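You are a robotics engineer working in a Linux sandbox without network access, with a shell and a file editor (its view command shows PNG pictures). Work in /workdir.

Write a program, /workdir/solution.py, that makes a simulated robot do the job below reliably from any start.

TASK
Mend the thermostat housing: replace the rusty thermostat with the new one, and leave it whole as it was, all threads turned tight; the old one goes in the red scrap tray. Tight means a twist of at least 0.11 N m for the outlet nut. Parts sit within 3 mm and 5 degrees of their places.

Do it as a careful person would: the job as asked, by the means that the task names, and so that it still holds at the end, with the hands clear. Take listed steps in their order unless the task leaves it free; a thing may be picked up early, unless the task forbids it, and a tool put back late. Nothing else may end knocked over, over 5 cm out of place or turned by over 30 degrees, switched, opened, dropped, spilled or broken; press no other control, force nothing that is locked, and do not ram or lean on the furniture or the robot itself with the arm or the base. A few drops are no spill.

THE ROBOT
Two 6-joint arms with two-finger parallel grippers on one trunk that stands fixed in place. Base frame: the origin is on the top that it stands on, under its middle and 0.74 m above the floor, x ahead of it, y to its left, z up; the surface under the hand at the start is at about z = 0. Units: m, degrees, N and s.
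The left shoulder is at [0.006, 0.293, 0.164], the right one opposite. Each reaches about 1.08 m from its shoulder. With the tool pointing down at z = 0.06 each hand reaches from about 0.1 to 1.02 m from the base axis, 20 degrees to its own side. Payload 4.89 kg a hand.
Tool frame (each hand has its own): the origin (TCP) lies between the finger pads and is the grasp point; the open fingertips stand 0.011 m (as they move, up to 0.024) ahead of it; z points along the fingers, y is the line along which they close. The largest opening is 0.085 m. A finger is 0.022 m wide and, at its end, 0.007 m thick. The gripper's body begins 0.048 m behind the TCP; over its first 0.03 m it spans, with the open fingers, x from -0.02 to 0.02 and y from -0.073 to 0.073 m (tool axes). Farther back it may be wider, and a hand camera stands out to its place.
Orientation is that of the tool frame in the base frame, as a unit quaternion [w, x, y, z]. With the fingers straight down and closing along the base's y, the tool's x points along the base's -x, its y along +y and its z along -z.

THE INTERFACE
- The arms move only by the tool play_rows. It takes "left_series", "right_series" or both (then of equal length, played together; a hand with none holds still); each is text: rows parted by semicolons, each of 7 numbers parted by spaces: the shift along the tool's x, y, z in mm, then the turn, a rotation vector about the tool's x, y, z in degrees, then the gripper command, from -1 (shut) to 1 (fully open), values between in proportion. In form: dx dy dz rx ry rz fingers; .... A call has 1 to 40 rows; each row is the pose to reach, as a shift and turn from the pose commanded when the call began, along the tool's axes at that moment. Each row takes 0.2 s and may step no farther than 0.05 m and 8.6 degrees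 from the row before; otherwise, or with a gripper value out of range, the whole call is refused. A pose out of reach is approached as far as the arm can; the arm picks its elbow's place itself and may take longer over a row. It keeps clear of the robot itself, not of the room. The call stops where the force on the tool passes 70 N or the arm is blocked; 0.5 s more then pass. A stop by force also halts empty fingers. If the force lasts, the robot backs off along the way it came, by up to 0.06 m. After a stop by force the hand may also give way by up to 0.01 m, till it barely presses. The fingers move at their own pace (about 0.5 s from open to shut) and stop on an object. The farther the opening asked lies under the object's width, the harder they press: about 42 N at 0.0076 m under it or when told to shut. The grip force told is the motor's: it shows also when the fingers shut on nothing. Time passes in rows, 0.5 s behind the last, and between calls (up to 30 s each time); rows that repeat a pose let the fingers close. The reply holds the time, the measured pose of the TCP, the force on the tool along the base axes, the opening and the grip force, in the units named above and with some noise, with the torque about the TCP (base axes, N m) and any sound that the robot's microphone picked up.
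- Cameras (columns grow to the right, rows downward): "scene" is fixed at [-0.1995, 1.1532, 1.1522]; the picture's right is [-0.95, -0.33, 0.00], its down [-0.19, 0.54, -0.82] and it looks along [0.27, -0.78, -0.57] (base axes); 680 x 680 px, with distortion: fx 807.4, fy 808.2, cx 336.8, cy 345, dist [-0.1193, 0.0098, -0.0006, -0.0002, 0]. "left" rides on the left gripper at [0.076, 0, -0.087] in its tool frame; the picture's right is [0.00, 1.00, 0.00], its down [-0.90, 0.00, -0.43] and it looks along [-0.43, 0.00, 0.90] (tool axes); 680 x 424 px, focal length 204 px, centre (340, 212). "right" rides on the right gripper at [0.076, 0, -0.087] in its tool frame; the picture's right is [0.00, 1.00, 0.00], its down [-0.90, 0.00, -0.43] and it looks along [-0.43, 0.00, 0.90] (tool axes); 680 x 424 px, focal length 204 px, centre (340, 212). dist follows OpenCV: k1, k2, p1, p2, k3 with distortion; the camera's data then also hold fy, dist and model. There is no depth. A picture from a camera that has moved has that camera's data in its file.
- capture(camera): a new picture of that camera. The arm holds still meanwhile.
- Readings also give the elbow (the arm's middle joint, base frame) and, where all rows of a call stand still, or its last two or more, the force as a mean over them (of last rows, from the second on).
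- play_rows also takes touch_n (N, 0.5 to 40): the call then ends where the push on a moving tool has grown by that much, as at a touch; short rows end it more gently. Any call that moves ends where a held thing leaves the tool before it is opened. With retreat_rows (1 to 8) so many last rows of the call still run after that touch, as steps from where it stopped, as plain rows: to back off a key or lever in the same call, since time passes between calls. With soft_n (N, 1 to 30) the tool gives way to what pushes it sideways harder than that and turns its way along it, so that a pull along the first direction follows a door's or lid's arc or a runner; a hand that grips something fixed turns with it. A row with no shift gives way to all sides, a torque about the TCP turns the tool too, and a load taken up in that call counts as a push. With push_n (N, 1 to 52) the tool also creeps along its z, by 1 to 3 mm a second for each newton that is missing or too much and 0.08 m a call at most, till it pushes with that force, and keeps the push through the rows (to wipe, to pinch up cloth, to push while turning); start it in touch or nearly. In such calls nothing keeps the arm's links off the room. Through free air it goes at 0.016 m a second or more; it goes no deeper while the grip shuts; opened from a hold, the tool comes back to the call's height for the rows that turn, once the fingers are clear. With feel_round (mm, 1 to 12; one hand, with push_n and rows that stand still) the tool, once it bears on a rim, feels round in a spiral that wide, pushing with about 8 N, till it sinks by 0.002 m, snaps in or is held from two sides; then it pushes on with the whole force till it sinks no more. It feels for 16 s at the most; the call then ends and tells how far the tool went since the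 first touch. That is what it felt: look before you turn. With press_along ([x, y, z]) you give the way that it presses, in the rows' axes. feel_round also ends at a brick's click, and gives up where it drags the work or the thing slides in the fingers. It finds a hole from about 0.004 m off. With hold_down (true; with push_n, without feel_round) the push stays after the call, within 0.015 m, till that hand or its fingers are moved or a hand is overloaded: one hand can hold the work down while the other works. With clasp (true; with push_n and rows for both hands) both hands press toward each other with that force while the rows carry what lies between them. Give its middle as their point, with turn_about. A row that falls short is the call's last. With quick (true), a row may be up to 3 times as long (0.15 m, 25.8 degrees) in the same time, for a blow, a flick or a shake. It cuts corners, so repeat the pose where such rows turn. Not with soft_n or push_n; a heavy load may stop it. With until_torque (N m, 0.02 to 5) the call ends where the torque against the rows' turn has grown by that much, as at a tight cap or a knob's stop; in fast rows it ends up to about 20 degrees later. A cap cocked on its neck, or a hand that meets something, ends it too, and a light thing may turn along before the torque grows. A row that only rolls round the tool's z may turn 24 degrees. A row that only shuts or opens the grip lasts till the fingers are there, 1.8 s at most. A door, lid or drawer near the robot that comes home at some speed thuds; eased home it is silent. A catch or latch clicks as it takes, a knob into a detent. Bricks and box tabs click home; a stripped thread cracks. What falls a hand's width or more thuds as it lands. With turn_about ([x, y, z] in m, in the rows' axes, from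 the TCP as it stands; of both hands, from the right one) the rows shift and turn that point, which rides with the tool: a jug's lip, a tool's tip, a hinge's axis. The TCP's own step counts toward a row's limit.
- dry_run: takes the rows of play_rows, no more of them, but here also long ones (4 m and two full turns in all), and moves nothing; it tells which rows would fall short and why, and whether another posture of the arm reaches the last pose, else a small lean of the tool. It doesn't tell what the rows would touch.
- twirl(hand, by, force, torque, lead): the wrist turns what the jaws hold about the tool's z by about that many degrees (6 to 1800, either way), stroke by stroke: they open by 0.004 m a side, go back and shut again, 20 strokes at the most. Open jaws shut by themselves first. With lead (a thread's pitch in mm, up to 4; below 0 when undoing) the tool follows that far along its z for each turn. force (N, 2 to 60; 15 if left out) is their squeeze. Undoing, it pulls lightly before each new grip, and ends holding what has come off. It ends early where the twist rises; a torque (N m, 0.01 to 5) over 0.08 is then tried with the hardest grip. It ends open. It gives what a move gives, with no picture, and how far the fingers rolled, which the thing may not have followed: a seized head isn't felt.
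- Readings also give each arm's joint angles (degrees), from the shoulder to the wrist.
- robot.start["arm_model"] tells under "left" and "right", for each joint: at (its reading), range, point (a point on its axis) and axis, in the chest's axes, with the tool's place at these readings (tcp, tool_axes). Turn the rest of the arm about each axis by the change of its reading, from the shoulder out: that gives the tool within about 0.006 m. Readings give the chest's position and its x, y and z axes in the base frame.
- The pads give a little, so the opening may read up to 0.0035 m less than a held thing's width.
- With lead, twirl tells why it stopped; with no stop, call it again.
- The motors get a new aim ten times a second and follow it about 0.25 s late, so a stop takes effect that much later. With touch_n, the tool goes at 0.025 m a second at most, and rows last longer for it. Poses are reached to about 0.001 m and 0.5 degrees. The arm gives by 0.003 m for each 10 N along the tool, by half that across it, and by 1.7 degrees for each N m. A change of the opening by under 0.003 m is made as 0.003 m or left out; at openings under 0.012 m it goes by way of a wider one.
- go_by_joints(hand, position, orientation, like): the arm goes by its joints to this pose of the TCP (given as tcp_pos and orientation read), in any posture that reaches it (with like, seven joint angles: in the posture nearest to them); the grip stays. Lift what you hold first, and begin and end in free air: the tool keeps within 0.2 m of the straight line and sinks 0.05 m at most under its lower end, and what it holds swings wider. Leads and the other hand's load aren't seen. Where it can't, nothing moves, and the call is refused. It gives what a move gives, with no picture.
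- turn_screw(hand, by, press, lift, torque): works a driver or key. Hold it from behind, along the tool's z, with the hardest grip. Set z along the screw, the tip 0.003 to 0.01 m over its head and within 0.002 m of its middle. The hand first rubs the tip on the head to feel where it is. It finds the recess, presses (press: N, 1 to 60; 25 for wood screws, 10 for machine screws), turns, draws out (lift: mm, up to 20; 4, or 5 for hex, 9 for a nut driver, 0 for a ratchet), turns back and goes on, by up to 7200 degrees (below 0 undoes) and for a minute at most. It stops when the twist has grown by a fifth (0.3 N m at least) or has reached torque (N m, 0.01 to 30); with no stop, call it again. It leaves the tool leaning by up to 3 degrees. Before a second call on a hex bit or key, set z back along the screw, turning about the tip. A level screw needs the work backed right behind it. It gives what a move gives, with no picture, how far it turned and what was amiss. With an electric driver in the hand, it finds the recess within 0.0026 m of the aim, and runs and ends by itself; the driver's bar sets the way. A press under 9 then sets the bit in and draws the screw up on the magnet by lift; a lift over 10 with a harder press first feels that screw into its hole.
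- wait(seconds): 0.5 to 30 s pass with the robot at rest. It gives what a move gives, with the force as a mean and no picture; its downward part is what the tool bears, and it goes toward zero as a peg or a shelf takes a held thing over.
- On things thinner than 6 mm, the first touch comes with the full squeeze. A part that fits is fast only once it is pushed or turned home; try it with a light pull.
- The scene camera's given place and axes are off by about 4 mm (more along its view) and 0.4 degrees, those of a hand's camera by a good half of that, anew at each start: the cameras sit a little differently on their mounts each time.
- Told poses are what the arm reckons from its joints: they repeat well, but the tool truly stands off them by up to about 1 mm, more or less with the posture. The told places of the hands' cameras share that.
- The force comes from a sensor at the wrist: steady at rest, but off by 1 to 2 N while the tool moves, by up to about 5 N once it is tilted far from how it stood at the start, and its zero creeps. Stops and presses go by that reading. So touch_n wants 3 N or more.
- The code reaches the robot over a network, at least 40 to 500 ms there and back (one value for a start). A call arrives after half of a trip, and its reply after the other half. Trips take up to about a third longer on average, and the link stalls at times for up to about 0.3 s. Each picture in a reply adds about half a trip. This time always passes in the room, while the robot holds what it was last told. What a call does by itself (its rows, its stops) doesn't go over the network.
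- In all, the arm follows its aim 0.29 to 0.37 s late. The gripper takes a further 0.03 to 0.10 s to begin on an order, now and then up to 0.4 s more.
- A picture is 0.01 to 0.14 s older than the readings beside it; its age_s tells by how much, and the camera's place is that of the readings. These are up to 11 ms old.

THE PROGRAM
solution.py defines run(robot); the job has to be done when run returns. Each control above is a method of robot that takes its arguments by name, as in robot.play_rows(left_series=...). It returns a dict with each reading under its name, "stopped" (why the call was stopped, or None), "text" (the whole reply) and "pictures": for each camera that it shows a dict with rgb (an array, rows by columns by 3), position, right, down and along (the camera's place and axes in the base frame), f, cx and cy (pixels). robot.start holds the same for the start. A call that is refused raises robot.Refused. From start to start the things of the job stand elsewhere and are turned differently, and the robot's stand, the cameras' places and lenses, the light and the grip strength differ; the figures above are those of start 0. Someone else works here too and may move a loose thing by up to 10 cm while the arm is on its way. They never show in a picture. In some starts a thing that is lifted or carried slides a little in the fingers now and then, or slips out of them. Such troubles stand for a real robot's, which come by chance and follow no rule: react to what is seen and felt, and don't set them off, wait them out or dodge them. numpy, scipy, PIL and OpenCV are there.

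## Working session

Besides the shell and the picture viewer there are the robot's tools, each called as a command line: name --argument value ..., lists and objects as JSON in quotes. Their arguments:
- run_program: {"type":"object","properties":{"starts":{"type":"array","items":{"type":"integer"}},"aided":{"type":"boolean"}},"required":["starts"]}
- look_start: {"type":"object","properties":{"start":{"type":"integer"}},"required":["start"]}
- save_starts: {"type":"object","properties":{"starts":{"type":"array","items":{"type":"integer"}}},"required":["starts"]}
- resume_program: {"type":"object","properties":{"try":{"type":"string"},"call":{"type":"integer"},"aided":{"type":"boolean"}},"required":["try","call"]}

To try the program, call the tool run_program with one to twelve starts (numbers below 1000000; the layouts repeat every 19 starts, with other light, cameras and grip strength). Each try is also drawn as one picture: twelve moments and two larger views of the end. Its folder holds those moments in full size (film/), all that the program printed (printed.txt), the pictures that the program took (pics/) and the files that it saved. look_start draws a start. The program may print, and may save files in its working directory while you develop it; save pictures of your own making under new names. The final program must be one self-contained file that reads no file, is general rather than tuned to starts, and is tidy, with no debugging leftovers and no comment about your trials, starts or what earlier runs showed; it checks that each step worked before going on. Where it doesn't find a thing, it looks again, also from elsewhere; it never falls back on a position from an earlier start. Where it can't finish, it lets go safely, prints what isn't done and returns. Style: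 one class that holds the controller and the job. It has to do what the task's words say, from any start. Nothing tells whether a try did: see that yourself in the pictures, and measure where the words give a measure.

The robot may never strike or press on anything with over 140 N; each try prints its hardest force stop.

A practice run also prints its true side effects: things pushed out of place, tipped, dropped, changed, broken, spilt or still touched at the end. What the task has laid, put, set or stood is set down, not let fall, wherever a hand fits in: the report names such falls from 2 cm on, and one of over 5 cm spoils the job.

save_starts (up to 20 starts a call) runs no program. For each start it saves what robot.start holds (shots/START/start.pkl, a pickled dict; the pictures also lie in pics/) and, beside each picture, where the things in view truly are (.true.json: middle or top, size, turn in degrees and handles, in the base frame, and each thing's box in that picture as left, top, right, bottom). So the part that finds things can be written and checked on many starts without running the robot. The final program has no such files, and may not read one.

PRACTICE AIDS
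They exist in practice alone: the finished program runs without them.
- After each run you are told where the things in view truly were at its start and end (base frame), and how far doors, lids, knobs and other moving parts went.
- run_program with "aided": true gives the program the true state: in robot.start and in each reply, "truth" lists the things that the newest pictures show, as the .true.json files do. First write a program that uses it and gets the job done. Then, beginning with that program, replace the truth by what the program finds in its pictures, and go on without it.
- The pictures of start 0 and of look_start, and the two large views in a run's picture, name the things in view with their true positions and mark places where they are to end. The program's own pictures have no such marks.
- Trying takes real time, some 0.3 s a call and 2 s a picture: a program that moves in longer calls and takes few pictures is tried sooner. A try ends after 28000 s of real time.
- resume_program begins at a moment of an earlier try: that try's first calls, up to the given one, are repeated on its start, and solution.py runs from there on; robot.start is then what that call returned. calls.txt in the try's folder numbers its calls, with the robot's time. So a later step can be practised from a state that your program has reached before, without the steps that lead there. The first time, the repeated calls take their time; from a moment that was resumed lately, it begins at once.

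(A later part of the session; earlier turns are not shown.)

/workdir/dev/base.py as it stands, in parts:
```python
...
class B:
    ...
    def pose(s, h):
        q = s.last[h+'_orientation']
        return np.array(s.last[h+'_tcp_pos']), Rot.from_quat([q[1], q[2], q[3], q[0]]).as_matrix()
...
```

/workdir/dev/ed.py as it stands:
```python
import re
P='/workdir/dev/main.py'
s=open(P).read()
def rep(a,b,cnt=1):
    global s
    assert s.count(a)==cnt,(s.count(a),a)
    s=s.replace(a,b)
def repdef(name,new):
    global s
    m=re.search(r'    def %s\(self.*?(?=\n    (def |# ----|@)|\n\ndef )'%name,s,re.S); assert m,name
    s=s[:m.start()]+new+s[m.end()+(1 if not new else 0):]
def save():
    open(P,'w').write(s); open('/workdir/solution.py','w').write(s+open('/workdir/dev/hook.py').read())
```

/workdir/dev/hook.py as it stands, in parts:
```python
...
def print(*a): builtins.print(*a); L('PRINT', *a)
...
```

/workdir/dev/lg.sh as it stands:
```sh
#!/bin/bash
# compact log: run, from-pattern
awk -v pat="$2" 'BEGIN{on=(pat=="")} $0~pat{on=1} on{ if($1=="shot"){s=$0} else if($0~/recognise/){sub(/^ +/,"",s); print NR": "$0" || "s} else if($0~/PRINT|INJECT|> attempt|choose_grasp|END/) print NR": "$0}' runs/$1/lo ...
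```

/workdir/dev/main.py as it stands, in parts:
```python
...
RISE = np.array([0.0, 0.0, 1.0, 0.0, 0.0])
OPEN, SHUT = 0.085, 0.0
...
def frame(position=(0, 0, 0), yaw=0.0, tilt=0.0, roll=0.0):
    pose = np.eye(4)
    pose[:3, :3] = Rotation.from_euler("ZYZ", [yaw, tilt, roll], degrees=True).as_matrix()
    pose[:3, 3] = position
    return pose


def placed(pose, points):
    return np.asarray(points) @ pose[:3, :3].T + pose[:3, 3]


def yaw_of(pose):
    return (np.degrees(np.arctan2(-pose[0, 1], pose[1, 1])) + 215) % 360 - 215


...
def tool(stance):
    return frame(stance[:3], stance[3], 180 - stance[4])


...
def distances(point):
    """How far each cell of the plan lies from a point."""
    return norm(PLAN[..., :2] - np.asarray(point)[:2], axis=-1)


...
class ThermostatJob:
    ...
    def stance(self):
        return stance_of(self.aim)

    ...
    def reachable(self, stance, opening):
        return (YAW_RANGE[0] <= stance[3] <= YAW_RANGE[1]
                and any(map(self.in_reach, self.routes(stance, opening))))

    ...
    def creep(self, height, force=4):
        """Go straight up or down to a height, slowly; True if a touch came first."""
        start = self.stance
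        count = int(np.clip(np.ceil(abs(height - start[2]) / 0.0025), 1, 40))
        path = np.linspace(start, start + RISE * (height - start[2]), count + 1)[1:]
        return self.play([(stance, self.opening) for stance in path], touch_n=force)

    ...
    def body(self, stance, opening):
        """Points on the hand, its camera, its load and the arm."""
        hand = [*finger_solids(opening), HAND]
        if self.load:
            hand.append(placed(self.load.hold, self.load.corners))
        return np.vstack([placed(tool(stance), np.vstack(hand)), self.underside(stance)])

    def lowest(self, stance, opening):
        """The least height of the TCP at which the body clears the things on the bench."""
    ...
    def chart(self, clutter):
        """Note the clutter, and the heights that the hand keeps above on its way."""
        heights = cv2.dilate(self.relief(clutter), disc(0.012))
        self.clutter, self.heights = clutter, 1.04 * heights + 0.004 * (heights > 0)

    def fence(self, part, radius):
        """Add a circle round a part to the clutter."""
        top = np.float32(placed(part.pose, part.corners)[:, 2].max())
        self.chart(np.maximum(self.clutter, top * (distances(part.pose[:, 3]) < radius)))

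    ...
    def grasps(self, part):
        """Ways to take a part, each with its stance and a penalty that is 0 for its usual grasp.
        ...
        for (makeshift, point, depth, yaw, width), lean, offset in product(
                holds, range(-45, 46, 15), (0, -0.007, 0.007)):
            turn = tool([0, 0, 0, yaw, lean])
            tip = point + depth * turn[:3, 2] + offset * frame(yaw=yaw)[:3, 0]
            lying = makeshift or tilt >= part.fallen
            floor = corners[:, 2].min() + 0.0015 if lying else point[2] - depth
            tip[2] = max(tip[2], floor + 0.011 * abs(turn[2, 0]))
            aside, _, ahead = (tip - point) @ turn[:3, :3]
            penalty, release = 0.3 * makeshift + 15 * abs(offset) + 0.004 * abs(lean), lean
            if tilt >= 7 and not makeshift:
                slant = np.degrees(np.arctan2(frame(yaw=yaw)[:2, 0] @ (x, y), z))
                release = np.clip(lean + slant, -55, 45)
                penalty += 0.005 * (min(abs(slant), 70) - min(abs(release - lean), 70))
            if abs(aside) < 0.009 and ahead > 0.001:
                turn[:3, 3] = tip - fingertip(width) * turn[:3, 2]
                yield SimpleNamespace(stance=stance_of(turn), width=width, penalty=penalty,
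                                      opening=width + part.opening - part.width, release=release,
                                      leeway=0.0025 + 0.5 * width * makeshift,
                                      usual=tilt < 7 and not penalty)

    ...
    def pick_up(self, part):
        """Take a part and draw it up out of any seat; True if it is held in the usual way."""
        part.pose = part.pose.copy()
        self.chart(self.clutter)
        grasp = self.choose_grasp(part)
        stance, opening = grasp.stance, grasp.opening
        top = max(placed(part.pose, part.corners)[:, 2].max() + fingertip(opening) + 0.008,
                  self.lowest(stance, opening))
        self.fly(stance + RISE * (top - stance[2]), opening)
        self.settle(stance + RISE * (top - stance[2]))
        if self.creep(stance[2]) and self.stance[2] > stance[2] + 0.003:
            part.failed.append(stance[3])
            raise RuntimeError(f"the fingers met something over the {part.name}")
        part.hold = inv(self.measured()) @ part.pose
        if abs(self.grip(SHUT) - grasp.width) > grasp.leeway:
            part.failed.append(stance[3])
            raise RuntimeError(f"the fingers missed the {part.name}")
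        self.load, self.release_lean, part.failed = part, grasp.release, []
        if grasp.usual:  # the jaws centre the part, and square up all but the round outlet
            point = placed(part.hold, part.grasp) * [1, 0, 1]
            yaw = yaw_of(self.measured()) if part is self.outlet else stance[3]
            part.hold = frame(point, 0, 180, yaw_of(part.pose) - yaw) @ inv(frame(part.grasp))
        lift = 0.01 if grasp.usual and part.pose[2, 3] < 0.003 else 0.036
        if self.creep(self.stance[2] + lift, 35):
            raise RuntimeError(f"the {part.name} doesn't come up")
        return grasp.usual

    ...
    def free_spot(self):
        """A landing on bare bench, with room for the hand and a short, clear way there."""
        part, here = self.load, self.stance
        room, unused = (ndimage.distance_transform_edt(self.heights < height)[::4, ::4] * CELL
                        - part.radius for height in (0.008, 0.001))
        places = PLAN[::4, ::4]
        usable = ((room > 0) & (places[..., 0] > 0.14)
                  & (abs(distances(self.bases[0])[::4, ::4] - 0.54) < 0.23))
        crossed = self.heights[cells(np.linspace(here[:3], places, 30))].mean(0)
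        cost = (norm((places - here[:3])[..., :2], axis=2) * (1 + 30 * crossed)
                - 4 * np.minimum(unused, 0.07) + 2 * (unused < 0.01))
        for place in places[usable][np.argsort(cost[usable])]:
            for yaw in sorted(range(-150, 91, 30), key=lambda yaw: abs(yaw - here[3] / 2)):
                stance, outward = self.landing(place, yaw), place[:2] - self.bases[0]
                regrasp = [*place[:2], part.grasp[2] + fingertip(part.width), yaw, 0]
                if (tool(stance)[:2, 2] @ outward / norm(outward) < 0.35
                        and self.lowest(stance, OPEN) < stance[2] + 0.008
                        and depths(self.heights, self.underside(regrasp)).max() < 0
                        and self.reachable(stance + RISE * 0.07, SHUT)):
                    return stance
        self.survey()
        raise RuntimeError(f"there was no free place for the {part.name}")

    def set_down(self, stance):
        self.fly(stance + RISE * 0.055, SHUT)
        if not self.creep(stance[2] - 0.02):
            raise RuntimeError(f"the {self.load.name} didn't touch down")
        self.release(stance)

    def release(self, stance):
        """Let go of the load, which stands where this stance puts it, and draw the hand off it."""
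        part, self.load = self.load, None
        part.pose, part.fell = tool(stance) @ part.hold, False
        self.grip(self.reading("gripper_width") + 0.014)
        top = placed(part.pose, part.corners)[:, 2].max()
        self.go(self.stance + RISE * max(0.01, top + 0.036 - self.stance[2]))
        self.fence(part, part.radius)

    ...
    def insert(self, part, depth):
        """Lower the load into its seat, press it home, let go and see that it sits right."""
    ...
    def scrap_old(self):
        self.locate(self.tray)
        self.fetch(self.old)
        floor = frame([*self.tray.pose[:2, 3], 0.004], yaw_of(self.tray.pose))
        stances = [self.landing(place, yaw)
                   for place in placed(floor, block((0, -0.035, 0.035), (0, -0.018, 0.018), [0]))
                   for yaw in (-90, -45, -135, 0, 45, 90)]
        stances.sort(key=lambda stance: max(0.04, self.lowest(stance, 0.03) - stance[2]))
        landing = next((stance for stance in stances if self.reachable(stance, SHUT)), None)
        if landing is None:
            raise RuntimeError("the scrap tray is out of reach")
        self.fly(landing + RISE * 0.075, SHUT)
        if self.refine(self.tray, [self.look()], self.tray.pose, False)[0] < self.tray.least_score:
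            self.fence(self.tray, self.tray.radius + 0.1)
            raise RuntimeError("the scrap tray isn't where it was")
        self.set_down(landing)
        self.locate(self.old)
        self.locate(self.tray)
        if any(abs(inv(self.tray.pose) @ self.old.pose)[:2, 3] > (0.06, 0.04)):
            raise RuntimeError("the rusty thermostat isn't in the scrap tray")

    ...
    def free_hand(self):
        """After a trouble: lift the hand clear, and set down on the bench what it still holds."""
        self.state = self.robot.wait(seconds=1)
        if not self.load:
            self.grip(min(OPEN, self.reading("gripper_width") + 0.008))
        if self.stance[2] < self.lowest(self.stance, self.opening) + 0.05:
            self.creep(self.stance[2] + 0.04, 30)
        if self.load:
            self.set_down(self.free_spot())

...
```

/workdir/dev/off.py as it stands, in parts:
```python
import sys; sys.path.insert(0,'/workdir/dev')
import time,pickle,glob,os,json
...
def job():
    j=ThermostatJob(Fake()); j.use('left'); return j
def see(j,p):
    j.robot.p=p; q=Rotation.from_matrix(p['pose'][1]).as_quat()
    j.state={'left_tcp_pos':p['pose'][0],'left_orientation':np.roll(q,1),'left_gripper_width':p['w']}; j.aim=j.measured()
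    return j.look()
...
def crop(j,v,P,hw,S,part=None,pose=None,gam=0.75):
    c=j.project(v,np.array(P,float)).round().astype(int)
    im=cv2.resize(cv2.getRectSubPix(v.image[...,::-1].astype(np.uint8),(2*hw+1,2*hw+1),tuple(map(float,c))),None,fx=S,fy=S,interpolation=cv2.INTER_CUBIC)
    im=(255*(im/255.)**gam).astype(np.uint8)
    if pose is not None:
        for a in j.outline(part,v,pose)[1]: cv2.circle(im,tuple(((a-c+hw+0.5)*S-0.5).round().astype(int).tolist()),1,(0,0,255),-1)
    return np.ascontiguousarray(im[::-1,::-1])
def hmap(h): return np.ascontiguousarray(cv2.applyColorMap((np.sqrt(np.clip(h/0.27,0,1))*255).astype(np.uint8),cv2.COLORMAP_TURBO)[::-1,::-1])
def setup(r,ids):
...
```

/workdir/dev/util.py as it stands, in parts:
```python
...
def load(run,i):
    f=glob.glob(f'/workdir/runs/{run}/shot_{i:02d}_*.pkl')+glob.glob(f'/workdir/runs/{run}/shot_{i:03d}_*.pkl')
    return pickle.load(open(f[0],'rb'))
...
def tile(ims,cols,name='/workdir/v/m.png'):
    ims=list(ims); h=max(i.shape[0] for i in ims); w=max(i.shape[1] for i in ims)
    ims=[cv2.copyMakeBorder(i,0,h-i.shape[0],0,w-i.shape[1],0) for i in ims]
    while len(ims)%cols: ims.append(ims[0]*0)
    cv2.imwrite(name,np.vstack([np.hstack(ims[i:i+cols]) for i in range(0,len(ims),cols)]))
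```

```bash
cd /workdir/dev; cat > e.py <<'EOF'
import sys; sys.path.insert(0,'/workdir/dev')
from ed import *
rep('''            penalty, release = 0.3 * makeshift + 15 * abs(offset) + 0.004 * abs(lean), lean
            if tilt >= 7 and not makeshift:
                slant = np.degrees(np.arctan2(frame(yaw=yaw)[:2, 0] @ (x, y), z))
                release = np.clip(lean + slant, -55, 45)
                penalty += 0.005 * (min(abs(slant), 70) - min(abs(release - lean), 70))
''','''            slant = np.degrees(np.arctan2(frame(yaw=yaw)[:2, 0] @ (x, y), z))
            slant *= tilt >= 7 and not makeshift
            release = np.clip(lean + slant, -55, 45)
            penalty = (0.3 * makeshift + 15 * abs(offset) + 0.004 * abs(lean)
                       + 0.005 * (min(abs(slant), 70) - min(abs(release - lean), 70)))
''')
rep('''                                      leeway=0.0025 + 0.5 * width * makeshift,
                                      usual=tilt < 7 and not penalty)''','''                                      leeway=0.0025 + 0.5 * width * makeshift, slant=lean + slant,
                                      square=not lying, usual=tilt < 7 and not penalty)''')
rep('''        if grasp.usual:  # the jaws''','''        if grasp.square:  # the jaws''')
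rep('''            part.hold = frame(point, 0, 180, yaw_of(part.pose) - yaw) @ inv(frame(part.grasp))
''','''            part.hold = (frame(point, 0, 180 + grasp.slant, yaw_of(part.pose) - yaw)
                         @ inv(frame(part.grasp)))
''')
rep('''                        and self.reachable(stance + RISE * 0.07, SHUT)):''','''                        and all(self.reachable(np.r_[stance[:2], height, stance[3:]], SHUT)
                                for height in (stance[2] + 0.055, 0.02))):''')
rep('''        if not self.creep(stance[2] - 0.02):''','''        if not self.creep(0.005):''')
repdef('fence','''    def fence(self, place, radius, height):
        """Add a round obstacle to the clutter."""
        self.chart(np.maximum(self.clutter, np.float32(height) * (distances(place) < radius)))
''')
rep('self.fence(part, part.radius)','self.fence(part.pose[:, 3], part.radius, top)')
rep('self.fence(self.tray, self.tray.radius + 0.1)','self.fence(landing, self.tray.radius + 0.1, self.tray.height)')
rep('''        if self.load:
            self.set_down(self.free_spot())

    def retire''','''        if self.load:
            self.fence(self.stance, 0.05, 0.01)
            self.set_down(self.free_spot())

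    def retire''')
rep('''lift the hand clear, and set down on the bench what it still holds.''','''lift the hand clear, and set down elsewhere what it still holds.''')
save()
EOF
python e.py; awk 'length>100{print FILENAME":"NR": "$0}' main.py; cat > a.py <<'EOF'
from off import *
j=job(); p=j.gasket
for way in (0,45,90,200):
    p.pose=frame([0.3,0,0.03],way,30,20-way)
    for g in j.grasps(p):
        if g.stance[4].round() in (0,30) and g.penalty<0.2 and abs(placed(inv(tool(g.stance))@p.pose,p.grasp)[0])<0.004:
            h=inv(tool(g.stance))@p.pose; pt=placed(h,p.grasp)*[1,0,1]
            h2=frame(pt,0,180+g.slant,yaw_of(p.pose)-g.stance[3])@inv(frame(p.grasp))
            print(way,g.stance[3:].round(),round(g.release),Rotation.from_matrix((h2@inv(h))[:3,:3]).as_rotvec(degrees=True).round())
EOF
python a.py; cd ..; for r in 39 40 43; do dev/lg.sh 026_start$r INJECT | grep -v "attempt\|END" | cut -c1-175 | awk '/INJECT|recognise/ && !/tray/' | head -14; echo; done; grep -h " hunt " runs/026*/log.txt | sed -E 's/ +/ /g; s/\(view[,view]*\)//' | head -40
```

```text
0 [-73.   0.] 10 [-28.  -0.   5.]
0 [107.   0.] -10 [28. -0.  5.]
45 [-67.   0.] -12 [-27.   0.  -6.]
45 [113.   0.] 12 [27. -0. -6.]
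90 [-67.   0.] -28 [-10.  -0.  -5.]
90 [113.   0.] 28 [10. -0. -5.]
200 [-70.   0.] 0 [30. -0.  0.]
200 [110.   0.] 0 [-30.  -0.  -0.]
203: INJECT drop outlet at 0.11037982341162195
236: recognise outlet [ 0.2429 -0.0081 0. ] = None || shot 30 outlet nut [0.204, -0.008, 0.006] -121.0 0
287: recognise outlet [ 0.1796 -0.1519 0. ] = <[ 0.1667 -0.1512 0.0002] y1.2 t0.2> || shot 37 water outlet [0.182, -0.151, 0.041] -89.0 0
342: recognise gasket [ 0.1667 -0.1512 0. ] = <[ 0.1629 -0.1424 -0.0001] y-0.1 t0.1> || shot 45 outlet gasket [0.168, -0.142, 0.009] -90.0 0
398: recognise rusty th [0.3305 0.12 0.037 ] = <[0.3304 0.1196 0.0371] y89.3 t0.7> || shot 55 rusty th [0.33, 0.12, 0.063] -90.0 0
437: recognise rusty th [ 0.3518 -0.1817 0. ] = <[ 0.3522 -0.182 0.0035] y90.7 t0.2> || shot 59 rusty th [0.351, -0.182, 0.03] -90.0 0
489: recognise new th [0.204 0.244 0. ] = <[ 0.2089 0.2408 -0. ] y102.8 t0.5> || shot 69 new th [0.208, 0.24, 0.026] -78.0 0
501: INJECT drop new th at 0.019659670542126147
555: recognise new th [0.3305 0.12 0.037 ] = None || shot 76 new th [0.222, 0.163, 0.022] -102.0 134
615: recognise new th [0.224 0.16 0. ] = <[0.2426 0.1589 0.0417] y76.4 t130.0> || shot 83 new th [0.222, 0.163, 0.022] -102.0 134
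687: recognise new th [0.199 0.0371 0. ] = <[0.197 0.0423 0.009 ] y-155.3 t62.7> || shot 90 new th [0.184, 0.063, 0.022] -150.0 63
735: recognise new th [ 0.2554 -0.0559 0. ] = <[ 0.2554 -0.0569 0.0001] y92.1 t1.3> || shot 97 new th [0.255, -0.056, 0.026] -91.0 0
773: recognise new th [0.3305 0.12 0.037 ] = <[0.331 0.1198 0.0364] y90.6 t0.2> || shot 100 new th [0.33, 0.119, 0.063] -90.0 0
850: recognise gasket [ 0.1629 -0.1424 -0. ] = <[ 0.1629 -0.1425 0. ] y-0.1 t0.2> || shot 119 outlet gasket [0.168, -0.142, 0.009] -90.0 0

208: INJECT drop outlet at 0.1453791806400928
241: recognise outlet [ 0.2093 -0.0453 0. ] = None || shot 30 water outlet [0.202, 0.004, 0.055] -76.0 15
291: recognise outlet [ 0.1561 -0.2 -0. ] = <[ 0.1569 -0.1998 -0.0033] y8.0 t0.3> || shot 37 water outlet [0.172, -0.197, 0.038] -82.0 0
345: recognise gasket [ 0.1569 -0.1998 -0. ] = None || shot 45 air flow sensor [0.24, -0.34, 0.013] 1.0 0
382: recognise gasket [0.18 0.02 0. ] = <[0.193 0.032 0.0059] y10.5 t5.4> || shot 52 outlet gasket [0.195, 0.034, 0.025] -78.0 15
437: recognise rusty th [0.2802 0.1198 0.037 ] = <[0.2802 0.1206 0.0366] y90.2 t0.8> || shot 62 rusty th [0.28, 0.12, 0.063] -90.0 0
448: INJECT drop rusty th at 0.038153740885497514
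499: recognise rusty th [0.3041 0.0492 0. ] = None || shot 72 rusty th [0.28, 0.12, 0.063] -88.0 0
542: recognise rusty th [ 0.372 -0.1512 0. ] = <[ 0.3729 -0.1515 0.0037] y90.5 t0.7> || shot 76 rusty th [0.373, -0.151, 0.03] -90.0 0
595: recognise new th [0.404 0.148 0. ] = <[ 0.4051 0.1456 -0.0003] y58.6 t0.5> || shot 86 new th [0.405, 0.146, 0.026] 59.0 0
609: INJECT drop new th at 0.014027314897937885
663: recognise new th [0.2802 0.1198 0.037 ] = None || shot 93 new th [0.281, 0.12, 0.079] -75.0 74
742: recognise new th [0.4095 0.2595 0. ] = <[0.4156 0.2666 0.0088] y-207.1 t61.5> || shot 100 new th [0.427, 0.286, 0.022] 151.0 63
816: recognise new th [0.4074 0.368 0. ] = <[0.4152 0.3779 0.0087] y-201.2 t61.5> || shot 107 new th [0.427, 0.397, 0.022] 150.0 63

209: INJECT drop outlet at 0.08744725051841681
242: recognise outlet [ 0.2682 -0.0422 0. ] = None || shot 30 water outlet [0.303, -0.005, 0.095] -77.0 46
296: recognise outlet [ 0.1719 -0.216 -0. ] = <[ 0.1722 -0.2164 0.0001] y-21.6 t0.2> || shot 37 outlet gasket [0.178, -0.215, 0.009] -108.0 0
352: recognise gasket [ 0.1722 -0.2164 0. ] = <[ 0.1732 -0.2133 -0.0001] y-18.4 t0.5> || shot 45 outlet gasket [0.178, -0.215, 0.009] -108.0 0
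408: recognise rusty th [0.3302 0.0699 0.037 ] = <[0.3306 0.0699 0.0374] y89.2 t0.4> || shot 55 rusty th [0.33, 0.07, 0.063] -90.0 0
418: INJECT drop rusty th at 0.06983537618498104
468: recognise rusty th [ 0.3499 -0.0413 0. ] = None || shot 65 rusty th [0.337, 0.028, 0.094] -90.0 0
509: recognise rusty th [ 0.3811 -0.2207 0. ] = <[ 0.3814 -0.2207 0.0036] y90.2 t0.3> || shot 69 rusty th [0.381, -0.221, 0.03] -90.0 0
558: recognise new th [0.196 0.056 0. ] = None || shot 79 new th [0.161, -0.012, 0.022] -58.0 63
613: recognise new th [ 0.2694 -0.1063 0. ] = <[ 0.2708 -0.1068 0.0003] y-202.1 t0.2> || shot 86 new th [0.271, -0.107, 0.026] -21.0 0
651: recognise new th [0.3302 0.0699 0.037 ] = <[0.3309 0.0708 0.037 ] y89.3 t0.6> || shot 89 new th [0.331, 0.07, 0.063] -90.0 0
727: recognise gasket [ 0.1732 -0.2133 -0. ] = <[ 0.1731 -0.2134 -0.0003] y-18.4 t0.3> || shot 108 outlet gasket [0.178, -0.215, 0.009] -108.0 0
765: recognise gasket [0.3302 0.0699 0.068 ] = <[0.3306 0.0693 0.0674] y-0.4 t0.3> || shot 111 new th [0.331, 0.07, 0.063] -90.0 0
782: recognise outlet [ 0.428 0.52 -0. ] = <[ 0.4284 0.5207 -0.0028] y0.4 t0.2> || shot 114 water outlet [0.444, 0.521, 0.038] -89.0 0

 hunt outlet  [0.3849 0.0992 0. ] = <[ 0.4521 0.0838 -0.0033] y24.4 t0.1>
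 hunt gasket  [ 0.4521 0.0838 -0. ] = <[0.3974 0.0816 0.0214] y-45.8 t29.3>
 hunt new thermostat  [ 0.3885 -0.0278 0. ] = <[ 0.4438 -0.025 0.0004] y86.6 t0.3>
 hunt gasket  [0.3974 0.0816 0. ] = <[0.3978 0.0818 0.0217] y-45.8 t29.4>
 hunt outlet  [ 0.2429 -0.0081 0. ] = <[0.2556 0.0483 0.0384] y8.8 t106.4>
 hunt new thermostat  [0.3305 0.12 0.037 ] = None
 hunt gasket  [0.3123 0.0931 0. ] = None
 hunt outlet  [0.3305 0.12 0.068 ] = <[0.3314 0.1204 0.0541] y-0.4 t13.3>
 hunt outlet  [ 0.424 -0.012 0. ] = <[0.4084 0.0085 0.0448] y-41.2 t111.8>
 hunt outlet  [ 0.2093 -0.0453 0. ] = <[0.1954 0.0067 0.0107] y14.0 t15.4>
 hunt gasket  [ 0.1569 -0.1998 -0. ] = None
 hunt rusty thermostat  [0.3041 0.0492 0. ] = <[0.2795 0.1196 0.036 ] y92.1 t1.0>
 hunt new thermostat  [0.2802 0.1198 0.037 ] = <[0.3027 0.1247 0.0672] y111.3 t66.9>
 hunt new thermostat  [0.4854 0.6424 0. ] = <[0.5023 0.6368 0.0077] y144.9 t60.1>
 hunt outlet  [0.312 0.2259 0. ] = None
 hunt outlet  [ 0.2726 -0.04 0. ] = <[ 0.2972 -0.0816 0.0437] y-17.3 t111.0>
 hunt outlet  [ 0.28 -0.1 0. ] = <[ 0.2903 -0.0851 0.0443] y-86.5 t111.8>
 hunt gasket  [ 0.3361 -0.2974 -0. ] = None
 hunt gasket  [ 0.264 -0.024 0. ] = <[ 0.2878 -0.0153 0.0262] y0.1 t22.8>
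 hunt rusty thermostat  [0.2226 0.0167 0. ] = <[0.2288 0.0717 0.0375] y88.0 t1.3>
 hunt gasket  [ 0.2878 -0.0153 0. ] = <[ 0.2876 -0.0155 0.0261] y0.3 t22.7>
 hunt outlet  [ 0.2682 -0.0422 0. ] = <[0.3064 0.0202 0.0591] y13.1 t45.7>
 hunt rusty thermostat  [ 0.3499 -0.0413 0. ] = <[0.3379 0.0277 0.068 ] y89.3 t0.3>
 hunt new thermostat  [0.196 0.056 0. ] = <[ 0.1506 -0.0322 0.0081] y81.8 t60.8>
 hunt outlet  [ 0.3501 -0.0307 0. ] = <[ 0.3924 -0.0166 0.0225] y-19.5 t24.0>
 hunt outlet  [ 0.474 -0.1794 0. ] = <[ 0.4725 -0.1328 -0.0029] y-18.0 t0.2>
 hunt gasket  [ 0.4725 -0.1328 -0. ] = None
 hunt gasket  [ 0.384 -0.088 0. ] = <[ 0.3874 -0.0803 0.0187] y32.9 t25.4>
 hunt new thermostat  [0.2887 0.0532 0. ] = None
 hunt new thermostat  [0.3801 0.488 0. ] = <[0.4579 0.4485 0.0092] y-13.2 t62.1>
 hunt gasket  [ 0.3874 -0.0803 0. ] = <[ 0.3873 -0.0803 0.0187] y32.9 t25.7>
 hunt gasket  [ 0.3847 -0.0074 0. ] = <[ 0.4146 -0.0069 0.0173] y60.3 t20.2>
```

```bash
cd /workdir; sed -n 665,835p runs/026_start40/log.txt | grep -v "refine\|> fly\|0.0851\|0.0847\|0.085 " | grep "choose\|free_spot\|PRINT\|touch_n\|STOP\|recognise\|w 0.0[45]" | sed -E 's/ +/ /g' | cut -c1-150 | head -48; grep -n -B9 "PRINT Trouble: the outlet slipped" runs/026_start52/log.txt | tail -10 | sed -E 's/ +/ /g' | cut -c1-170; grep -c "leant" runs/02[2-6]*/log.txt | grep -v ":0"
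```

```text
 choose_grasp new thermostat = [13. 0.] pen0.06 w0.051 rel-55
 . 1057.5 16 [0.2758 0.1185 0.0895] [13.2 0. ] F [-0.9, -0.2, 0.7] Mz 0.04 w 0.0648 0.0 touch_n 
 . 1059.4 2 [0.2756 0.119 0.0896] [13.6 -0.2] F [-0.7, 0.9, 0.2] Mz 0.02 w 0.0511 40.3 
 . 1063.1 15 [0.2749 0.1185 0.1256] [13.6 -0.2] F [-0.8, 0.0, -1.1] Mz 0.03 w 0.0511 40.8 touch_n 
 free_spot = [ 0.4084 0.2573 0.0378 -120. -55. ]
 . 1069.8 29 [0.4076 0.2577 0.1256] [-119.9 -55. ] F [0.6, 0.6, 2.7] Mz 0.07 w 0.0511 40.7 
 . 1071.3 4 [0.4083 0.2576 0.0931] [-120. -55.] F [1.0, 0.8, 3.1] Mz 0.12 w 0.0511 40.8 
 . 1077.0 31 [0.4092 0.2574 0.0361] [-119.9 -55. ] F [1.0, 0.6, 4.2] Mz 0.11 w 0.0511 40.8 touch_n STOP
 recognise new thermostat (view,view,view) [0.4095 0.2595 0. ] = <[0.4156 0.2666 0.0088] y-207.1 t61.5>
 choose_grasp new thermostat = [-120. -15.] pen0.27 w0.051 rel-55
 . 1126.5 16 [0.4244 0.2817 0.0337] [-120.8 -15. ] F [-0.1, 0.3, 1.4] Mz 0.02 w 0.0651 0.0 touch_n 
 . 1128.5 2 [0.4243 0.2816 0.0338] [-120.7 -15.1] F [-0.1, 0.0, 1.2] Mz 0.03 w 0.0511 40.7 
 . 1132.2 15 [0.4242 0.2813 0.069 ] [-120.8 -15. ] F [-0.3, 0.3, 0.0] Mz 0.01 w 0.0511 40.4 touch_n 
 free_spot = [ 0.4061 0.3657 0.0347 -120. -55. ]
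 . 1134.8 9 [0.4056 0.3656 0.0904] [-119.9 -55.1] F [1.0, 0.4, 2.6] Mz 0.14 w 0.0511 41.1 
 . 1140.7 31 [0.4058 0.3659 0.0318] [-119.9 -55.1] F [1.7, 0.6, 4.6] Mz 0.14 w 0.0511 40.6 touch_n STOP
 recognise new thermostat (view,view,view) [0.4074 0.368 0. ] = <[0.4152 0.3779 0.0087] y-201.2 t61.5>
 choose_grasp new thermostat = [-30. 0.] pen0.30 w0.053 rel0
 . 1200.2 20 [0.4278 0.3969 0.029 ] [-30.3 0.1] F [-0.7, -0.4, 0.4] Mz 0.03 w 0.067 0.0 touch_n 
 . 1202.1 2 [0.4277 0.3968 0.0293] [-30. 0.1] F [-0.6, -0.3, 0.6] Mz 0.03 w 0.0503 40.2 
 . 1205.8 15 [0.4278 0.3973 0.0651] [-30. 0.1] F [-0.6, -0.6, -0.7] Mz 0.03 w 0.0503 41.0 touch_n 
 free_spot = [ 0.5245 0.6324 0.0308 -30. 0. ]
 . 1208.3 8 [0.4273 0.3966 0.1752] [-30. 0.1] F [-0.7, -0.4, -0.8] Mz 0.01 w 0.0503 40.6 
 . 1212.4 17 [0.5242 0.6324 0.1753] [-30. 0.1] F [-0.6, -0.4, -0.3] Mz 0.02 w 0.0503 40.6 
 . 1214.5 7 [0.5244 0.6327 0.0861] [-30. 0.1] F [-0.8, -0.3, -0.2] Mz 0.02 w 0.0503 40.9 
 . 1220.3 31 [0.5246 0.6329 0.0291] [-30. 0.1] F [-0.8, -0.2, 1.3] Mz 0.03 w 0.0503 40.2 touch_n STOP
249- . 601.1 28 [ 0.4169 -0.0151 0.1288] [4.1 0.1] F [-0.2, 0.6, 0.6] Mz -0.01 w 0.06 0.1 
250- . 605.1 15 [ 0.4165 -0.0149 0.094 ] [ 4.1 -0.2] F [0.4, 0.5, 1.0] Mz 0.0 w 0.06 0.1 touch_n 
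251- . 607.3 2 [ 0.4166 -0.0149 0.0942] [ 4.1 -0.1] F [0.8, 0.8, 1.4] Mz 0.0 w 0.0334 25.7 
252- . 611.3 15 [ 0.4165 -0.0149 0.1302] [ 4.1 -0.1] F [0.5, 0.1, -2.4] Mz -0.01 w 0.0334 25.5 touch_n 
253- free_spot = [ 0.4849 -0.2159 0.0723 0. 23.9798]
254- > set_down [ 0.4849 -0.2159 0.0723 0. 23.9798] t 611.3
255- > fly [ 0.4849 -0.2159 0.1273 0. 23.9798] 0.0000 t 611.3
256- . 613.9 4 [ 0.4166 -0.0151 0.1684] [ 4.1 -0.1] F [-0.1, 0.4, -2.2] Mz -0.01 w 0.0334 25.4 
257- . 616.9 15 [ 0.4727 -0.1792 0.1684] [ 0.6 19.5] F [0.3, 1.2, 0.8] Mz -0.06 w 0.0 20.5 STOP stopped in row 11 (left hand): the held thing left the tool; the commanded
258: PRINT Trouble: the outlet slipped out of the fingers
```

```bash
cd /workdir/dev; cat main.py hook.py h_over.py > ../solution.py; rm -rf ../runs/01[4-6]_*
```

```text
(no output)
```

run_program --starts '[38,42,52,45,50,56]' --aided true

```text
start 38: the program ran to its end; ended at 2081 s after 1004 calls; force stops 0; side effects: none; picture: runs/027_start38/film.png
truly, at the start (base frame, m): new thermostat middle [0.447, -0.027, 0.026], turned -93.0 degrees; outlet gasket middle [0.335, -0.03, 0.077], turned -90.0 degrees; water outlet middle [0.346, -0.03, 0.109], turned -90.0 degrees; outlet nut middle [0.386, -0.03, 0.086], turned -90.0 degrees; outlet nut middle [0.306, 0.023, 0.086], turned -90.0 degrees; outlet nut middle [0.306, -0.083, 0.086], turned -90.0 degrees; leaflet middle [0.613, -0.059, 0.133], turned -90.0 degrees; thermostat stand middle [0.28, 0.22, 0.017], turned -90.0 degrees; leaflet middle [0.876, 0.05, 0.133], turned 90.0 degrees
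truly, at the end (base frame, m): new thermostat middle [0.33, -0.03, 0.063], turned -90.0 degrees; outlet gasket middle [0.335, -0.031, 0.077], turned -90.0 degrees; water outlet middle [0.346, -0.031, 0.109], turned -90.0 degrees; outlet nut middle [0.411, -0.233, 0.006], turned -90.0 degrees; outlet nut middle [0.155, 0.104, 0.006], turned -60.0 degrees; outlet nut middle [0.267, -0.233, 0.006], turned -119.0 degrees; rusty thermostat middle [0.147, -0.08, 0.03], turned -90.0 degrees; red scrap tray top [0.147, -0.08, 0.004], turned 108.0 degrees; leaflet middle [0.615, -0.059, 0.133], turned -90.0 degrees; red scrap tray middle [0.147, -0.08, 0.014], turned 108.0 degrees; thermostat stand middle [0.28, 0.22, 0.017], turned -90.0 degrees
Trouble: the outlet slipped out of the fingers
Trouble: the rusty thermostat slipped out of the fingers
Trouble: the new thermostat slipped out of the fingers
Trouble: the fingers missed the gasket
Trouble: the outlet slipped out of the fingers
The job is done.

start 42: the program ran to its end; ended at 2375 s after 1193 calls; force stops 0; side effects: none; picture: runs/027_start42/film.png
truly, at the start (base frame, m): new thermostat middle [0.272, 0.281, 0.026], turned 27.0 degrees; outlet gasket middle [0.235, 0.07, 0.077], turned -90.0 degrees; water outlet middle [0.246, 0.07, 0.109], turned -90.0 degrees; outlet nut middle [0.286, 0.07, 0.086], turned -90.0 degrees; outlet nut middle [0.206, 0.017, 0.086], turned -90.0 degrees; red scrap tray top [0.198, -0.184, 0.004], turned -101.0 degrees; label feeder middle [0.979, -0.23, 0.038], turned 90.0 degrees; order label middle [1.005, -0.23, 0.075], turned 90.0 degrees
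truly, at the end (base frame, m): new thermostat middle [0.231, 0.07, 0.063], turned 91.0 degrees; outlet gasket middle [0.235, 0.07, 0.077], turned -89.0 degrees; water outlet middle [0.247, 0.07, 0.109], turned -90.0 degrees; outlet nut middle [0.349, -0.152, 0.006], turned -91.0 degrees; outlet nut middle [0.363, 0.488, 0.006], turned -60.0 degrees; outlet nut middle [0.334, -0.118, 0.006], turned 132.0 degrees; rusty thermostat middle [0.198, -0.185, 0.03], turned -90.0 degrees; red scrap tray top [0.198, -0.184, 0.004], turned -101.0 degrees; leaflet middle [0.465, 0.149, 0.133], turned -80.0 degrees; thermostat stand middle [0.18, 0.32, 0.017], turned -90.0 degrees; red scrap tray middle [0.198, -0.184, 0.014], turned -101.0 degrees
Trouble: the outlet slipped out of the fingers
Trouble: the hand can't get at the outlet
Trouble: the hand can't get at the outlet
Trouble: the hand can't get at the outlet
Trouble: the rusty thermostat slipped out of the fingers
Trouble: the fingers met something over the new thermostat
Trouble: the fingers missed the new thermostat
Trouble: the fingers missed the new thermostat
Trouble: the fingers missed the gasket
Trouble: the outlet slipped out of the fingers
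The job is done.

start 52: the program ran to its end; ended at 1942 s after 855 calls; force stops 0; side effects: none; picture: runs/027_start52/film.png
truly, at the start (base frame, m): new thermostat middle [0.169, 0.004, 0.026], turned 36.0 degrees; outlet gasket middle [0.335, 0.07, 0.077], turned -90.0 degrees; water outlet middle [0.346, 0.07, 0.109], turned -90.0 degrees; outlet nut middle [0.386, 0.07, 0.086], turned -90.0 degrees; outlet nut middle [0.306, 0.123, 0.086], turned -90.0 degrees; red scrap tray top [0.22, -0.157, 0.004], turned -70.0 degrees; leaflet middle [0.542, 0.165, 0.133], turned -86.0 degrees
truly, at the end (base frame, m): new thermostat middle [0.329, 0.07, 0.063], turned -89.0 degrees; outlet gasket middle [0.335, 0.07, 0.077], turned -90.0 degrees; water outlet middle [0.346, 0.07, 0.109], turned -90.0 degrees; outlet nut middle [0.412, -0.136, 0.006], turned -91.0 degrees; outlet nut middle [0.188, 0.136, 0.006], turned -61.0 degrees; outlet nut middle [0.252, -0.025, 0.006], turned -120.0 degrees; rusty thermostat middle [0.22, -0.157, 0.03], turned -90.0 degrees; red scrap tray top [0.22, -0.157, 0.004], turned -70.0 degrees; leaflet middle [0.55, 0.167, 0.133], turned -84.0 degrees; thermostat stand middle [0.28, 0.32, 0.017], turned -90.0 degrees; red scrap tray middle [0.22, -0.157, 0.014], turned -70.0 degrees
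Trouble: the outlet slipped out of the fingers
Trouble: the gasket slipped out of the fingers
Trouble: the fingers met something over the gasket
Trouble: the outlet slipped out of the fingers
The job is done.

start 45: the program ran to its end; ended at 1287 s after 538 calls; force stops 0; side effects: none; picture: runs/027_start45/film.png
truly, at the start (base frame, m): new thermostat middle [0.382, 0.218, 0.026], turned -111.0 degrees; outlet gasket middle [0.335, -0.03, 0.077], turned -90.0 degrees; water outlet middle [0.346, -0.03, 0.109], turned -90.0 degrees; outlet nut middle [0.386, -0.03, 0.086], turned -90.0 degrees; outlet nut middle [0.306, 0.023, 0.086], turned -90.0 degrees; outlet nut middle [0.306, -0.083, 0.086], turned -90.0 degrees; red scrap tray top [0.31, -0.337, 0.004], turned -73.0 degrees; leaflet middle [0.531, -0.004, 0.133], turned -89.0 degrees; red scrap tray middle [0.31, -0.337, 0.014], turned -73.0 degrees
truly, at the end (base frame, m): new thermostat middle [0.382, 0.218, 0.026], turned -111.0 degrees; outlet gasket middle [0.251, -0.006, 0.046], turned -91.0 degrees; water outlet middle [0.172, -0.232, 0.038], turned -90.0 degrees; outlet nut middle [0.38, -0.216, 0.006], turned -31.0 degrees; outlet nut middle [0.188, 0.056, 0.006], turned -60.0 degrees; outlet nut middle [0.188, -0.12, 0.006], turned -120.0 degrees; rusty thermostat middle [0.33, -0.03, 0.063], turned -90.0 degrees; red scrap tray top [0.31, -0.337, 0.004], turned -73.0 degrees; leaflet middle [0.531, -0.004, 0.133], turned -89.0 degrees; thermostat stand middle [0.28, 0.22, 0.017], turned -90.0 degrees; red scrap tray middle [0.31, -0.337, 0.014], turned -73.0 degrees
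Trouble: the outlet slipped out of the fingers
Trouble: the outlet slipped out of the fingers
Trouble: the fingers met something over the gasket
Trouble: the fingers met something over the gasket
Trouble: the fingers met something over the gasket
Trouble: the fingers met something over the gasket
Trouble: the fingers met something over the gasket
Not done: take off the gasket; put the rusty thermostat in the scrap tray; fit the new thermostat; lay the left nut ready; lay the far nut ready; lay the right nut ready; put the gasket and the outlet back; screw the left nut on tight; screw the far nut on tight; screw the right nut on tight

start 50: the program ran to its end; ended at 821 s after 307 calls; force stops 0; side effects: none; picture: runs/027_start50/film.png
truly, at the start (base frame, m): new thermostat middle [0.309, 0.041, 0.026], turned 9.0 degrees; outlet gasket middle [0.235, -0.08, 0.077], turned -90.0 degrees; water outlet middle [0.246, -0.08, 0.109], turned -90.0 degrees; outlet nut middle [0.286, -0.08, 0.086], turned -90.0 degrees; outlet nut middle [0.206, -0.027, 0.086], turned -90.0 degrees; outlet nut middle [0.206, -0.133, 0.086], turned -90.0 degrees; red scrap tray top [0.249, -0.293, 0.004], turned -57.0 degrees; leaflet middle [0.48, -0.097, 0.133], turned -89.0 degrees; leaflet middle [0.776, 0.0, 0.133], turned 90.0 degrees
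truly, at the end (base frame, m): new thermostat middle [0.308, 0.038, 0.026], turned 11.0 degrees; outlet gasket middle [0.264, 0.07, 0.034], turned -39.0 degrees; water outlet middle [0.262, 0.163, 0.022], turned 59.0 degrees; outlet nut middle [0.332, -0.168, 0.006], turned -89.0 degrees; outlet nut middle [0.316, 0.184, 0.006], turned -60.0 degrees; outlet nut middle [0.156, 0.024, 0.006], turned 179.0 degrees; rusty thermostat middle [0.23, -0.08, 0.063], turned -90.0 degrees; red scrap tray top [0.249, -0.293, 0.004], turned -57.0 degrees; leaflet middle [0.48, -0.097, 0.133], turned -89.0 degrees; red scrap tray middle [0.249, -0.293, 0.014], turned -57.0 degrees; thermostat stand middle [0.179, 0.172, 0.017], turned -90.0 degrees
Trouble: the outlet slipped out of the fingers
Trouble: the hand can't get at the outlet
Trouble: the fingers met something over the outlet
Trouble: the fingers met something over the outlet
Trouble: the fingers met something over the outlet
Not done: take off the outlet; take off the gasket; put the rusty thermostat in the scrap tray; fit the new thermostat; lay the left nut ready; lay the far nut ready; lay the right nut ready; put the gasket and the outlet back; screw the left nut on tight; screw the far nut on tight; screw the right nut on tight

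start 56: the program ran to its end; ended at 3351 s after 1378 calls; force stops 0; side effects: none; picture: runs/027_start56/film.png
truly, at the start (base frame, m): new thermostat middle [0.145, 0.145, 0.026], turned -100.0 degrees; outlet gasket middle [0.285, 0.12, 0.077], turned -90.0 degrees; water outlet middle [0.296, 0.12, 0.109], turned -90.0 degrees; outlet nut middle [0.336, 0.12, 0.086], turned -90.0 degrees; outlet nut middle [0.256, 0.173, 0.086], turned -90.0 degrees; outlet nut middle [0.256, 0.067, 0.086], turned -90.0 degrees; leaflet middle [0.466, 0.229, 0.133], turned -89.0 degrees
truly, at the end (base frame, m): new thermostat middle [0.28, 0.12, 0.063], turned -90.0 degrees; outlet gasket middle [0.285, 0.12, 0.077], turned -90.0 degrees; water outlet middle [0.344, 0.691, 0.038], turned -45.0 degrees; outlet nut middle [0.308, -0.186, 0.006], turned -135.0 degrees; outlet nut middle [0.157, 0.04, 0.006], turned -59.0 degrees; outlet nut middle [0.268, -0.073, 0.006], turned -120.0 degrees; rusty thermostat middle [0.154, -0.126, 0.03], turned -90.0 degrees; red scrap tray top [0.154, -0.126, 0.004], turned -80.0 degrees; leaflet middle [0.481, 0.23, 0.133], turned -84.0 degrees; thermostat stand middle [0.23, 0.37, 0.017], turned -90.0 degrees; red scrap tray middle [0.154, -0.126, 0.014], turned -80.0 degrees
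Trouble: the outlet slipped out of the fingers
Trouble: the fingers met something over the outlet
Trouble: the outlet isn't to be seen
Trouble: the outlet isn't to be seen
Trouble: the outlet isn't to be seen
Trouble: the outlet isn't to be seen
Trouble: the outlet isn't to be seen
Not done: put the gasket and the outlet back; screw the left nut on tight; screw the far nut on tight; screw the right nut on tight
```

```bash
cd /workdir; f(){ grep -n "shot\|hunt\|recognise\|choose\|PRINT\|INJECT\|STOP\|free_spot" runs/027_start$1/log.txt | awk -v a=$2 -v b=$3 -F: '$1>=a&&$1<=b' | awk '/ shot /{s=$0;next} /hunt|recognise/{ if($0!~/None/){sub(/^[0-9]+: +/,"",s); print $0" || "s}; next} {print}' | sed -E 's/ +/ /g; s/\(view[,view]*\)//; s/F \[.*\] Mz//' | cut -c1-200; }; for r in 45 50 56; do grep -n "PRINT" runs/027_start$r/log.txt | head -4 | cut -c1-80; done; echo; f 45 380 560 | head -16; echo; f 50 200 420| head -16; echo; n=$(grep -n "met something" runs/027_start56/log.txt | head -1 | cut -d: -f1); f 56 200 $((n+160)) | head -24
```

```text
206:  PRINT Trouble: the outlet slipped out of the fingers
339:  PRINT Trouble: the outlet slipped out of the fingers
480:  PRINT Trouble: the fingers met something over the gasket
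524:  PRINT Trouble: the fingers met something over the gasket
207:  PRINT Trouble: the outlet slipped out of the fingers
247:  PRINT Trouble: the hand can't get at the outlet
291:  PRINT Trouble: the fingers met something over the outlet
332:  PRINT Trouble: the fingers met something over the outlet
209:  PRINT Trouble: the outlet slipped out of the fingers
291:  PRINT Trouble: the fingers met something over the outlet
1090:  PRINT Trouble: the outlet isn't to be seen
1378:  PRINT Trouble: the outlet isn't to be seen

387: free_spot = [ 0.1558 -0.232 0.0632 0. 0. ]
399: . 817.2 40 [ 0.1557 -0.232 0.064 ] [0. 0.2]  -0.01 w 0.0336 43.8 touch_n STOP
473: hunt gasket  [ 0.22 -0.008 0. ] = <[ 0.2356 -0.0047 0.0316] y-2.3 t32.7> || shot 66 outlet gasket [0.236, -0.005, 0.041] -92.0 33
476: choose_grasp gasket = [-92. 0.] pen0.00 w0.003 rel0
479: . 952.7 30 [ 0.1846 -0.0025 0.0346] [-92.6 0.2]  0.0 w 0.016 0.0 touch_n STOP
480: PRINT Trouble: the fingers met something over the gasket
517: hunt gasket  [ 0.2356 -0.0047 0. ] = <[ 0.2392 -0.0051 0.0326] y-2.6 t33.5> || shot 73 outlet gasket [0.239, -0.005, 0.042] -93.0 34
520: choose_grasp gasket = [-93. 0.] pen0.00 w0.003 rel0
523: . 1032.5 31 [ 0.1891 -0.0033 0.0352] [-92.9 0.2]  0.0 w 0.016 0.0 touch_n STOP
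524: PRINT Trouble: the fingers met something over the gasket

203: free_spot = [ 0.412 0.312 0.0636 -30. 0. ]
205: INJECT drop outlet at 0.1454085318492796
207: PRINT Trouble: the outlet slipped out of the fingers
244: hunt outlet  [0.3014 0.0739 0. ] = <[0.2671 0.1263 0.0452] y-211.5 t111.8> || shot 30 new thermostat [0.308, 0.038, 0.026] 11.0 0
247: PRINT Trouble: the hand can't get at the outlet
284: hunt outlet  [0.2671 0.1263 0. ] = <[0.2673 0.1262 0.0446] y-211.4 t111.9> || shot 37 water outlet [0.262, 0.163, 0.022] 59.0 112
287: choose_grasp outlet = [-61. 0.] pen0.07 w0.033 rel-55
290: . 649.4 40 [0.2406 0.1743 0.053 ] [-60.9 -0.2]  0.02 w 0.06 0.5 touch_n STOP
291: PRINT Trouble: the fingers met something over the outlet
325: hunt outlet  [0.2673 0.1262 0. ] = <[0.2673 0.1262 0.0445] y-211.3 t111.9> || shot 44 water outlet [0.262, 0.163, 0.022] 59.0 112
328: choose_grasp outlet = [-61. 0.] pen0.07 w0.033 rel-55
331: . 727.3 40 [0.2406 0.1747 0.0527] [-60.7 -0.1]  0.02 w 0.06 0.1 touch_n STOP
332: PRINT Trouble: the fingers met something over the outlet
366: hunt outlet  [0.2673 0.1262 0. ] = <[0.2673 0.1261 0.045 ] y-211.6 t111.9> || shot 51 water outlet [0.262, 0.163, 0.022] 59.0 112
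369: choose_grasp outlet = [-61. 0.] pen0.07 w0.033 rel-55
372: . 807.1 40 [0.2407 0.1752 0.053 ] [-61.3 -0.2]  0.03 w 0.06 0.1 touch_n STOP

204: free_spot = [ 0.4761 -0.216 0.0634 -30. 0. ]
207: INJECT drop outlet at 0.1129136520689144
209: PRINT Trouble: the outlet slipped out of the fingers
241: recognise outlet  [0.3487 0.002 0. ] = <[ 0.3471 0.004 -0.007 ] y58.3 t1.3> || shot 30 outlet gasket [0.357, 0.009, 0.025] -34.0 25
247: hunt outlet  [0.3487 0.002 0. ] = <[ 0.4051 -0.0725 0.0456] y-212.6 t115.3> || shot 30 outlet gasket [0.357, 0.009, 0.025] -34.0 25
282: hunt outlet  [ 0.356 -0.032 0. ] = <[ 0.403 -0.0795 0.0446] y-61.5 t111.7> || shot 37 outlet gasket [0.357, 0.009, 0.025] -34.0 25
286: choose_grasp outlet = [-32. 15.] pen0.26 w0.033 rel45
290: . 667.9 40 [ 0.4467 -0.1075 0.0655] [-32.1 14.8]  0.01 w 0.0599 0.0 touch_n STOP
291: PRINT Trouble: the fingers met something over the outlet
326: hunt outlet  [ 0.403 -0.0795 0. ] = <[ 0.403 -0.0792 0.0445] y-61.6 t111.8> || shot 44 water outlet [0.44, -0.087, 0.022] -152.0 112
330: choose_grasp outlet = [-32. -30.] pen0.12 w0.033 rel45
336: free_spot = [ 0.376 -0.281 0.0869 0. 45. ]
341: . 768.5 40 [ 0.3761 -0.281 0.0865] [ 0.1 45. ]  0.16 w 0.0337 32.9 touch_n STOP hardest press of base, trunk or arm so far: 34 N
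372: recognise outlet  [ 0.356 -0.2799 0. ] = <[ 0.3803 -0.2791 -0.0033] y55.0 t0.1> || shot 51 water outlet [0.39, -0.266, 0.038] -35.0 0
375: choose_grasp outlet = [10. 0.] pen0.00 w0.034 rel0
382: free_spot = [0.3324 0.68 0.0631 0. 0. ]
395: . 859.6 40 [0.3327 0.6795 0.0641] [-0.3 -0.3]  0.0 w 0.0337 31.8 touch_n STOP hardest press of base, trunk or arm so far: 34 N
```

```bash
cd /workdir/dev; grep -h -m1 "hardest" ../runs/027*/log.txt ../runs/026*/log.txt | sed -E 's/ +/ /g' | cut -c1-250; grep -l hardest ../runs/02[2-7]*/log.txt; grep -n -m3 -A14 "> inspect outlet \[0.33.*0.68" ../runs/027_start56/log.txt | grep -v "> fly\|\. " | head -8 | cut -c1-170; cat > a.py <<'EOF'
from off import *
ims=[]
for r,ids,P in (('027_start45',(64,65,66),[0.22,0,0.03]),('027_start50',(35,36,37),[0.26,0.15,0.03])):
    j=job()
    for i in ids: ims.append(crop(j,see(j,load(r,i)),P,100,1.8))
r='027_start56'; j=setup(r,[45,46,47,48]); ims.append(hmap(j.heights))
ims.append(cv2.resize(load(r,48)['rgb'][::-1,::-1,::-1],None,fx=.53,fy=.53)); ims.append(cv2.resize(load(r,45)['rgb'][::-1,::-1,::-1],None,fx=.53,fy=.53))
tile(ims,3)
EOF
python a.py
```

```text
 . 751.7 40 [ 0.4577 -0.1148 0.042 ] [-32.1 -29.3] F [0.2, -0.7, -1.4] Mz -0.01 w 0.0599 0.1 touch_n the left forearm leant on something, up to 32 N hardest press of base, trunk or arm so far: 32 N
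../runs/027_start56/log.txt
```

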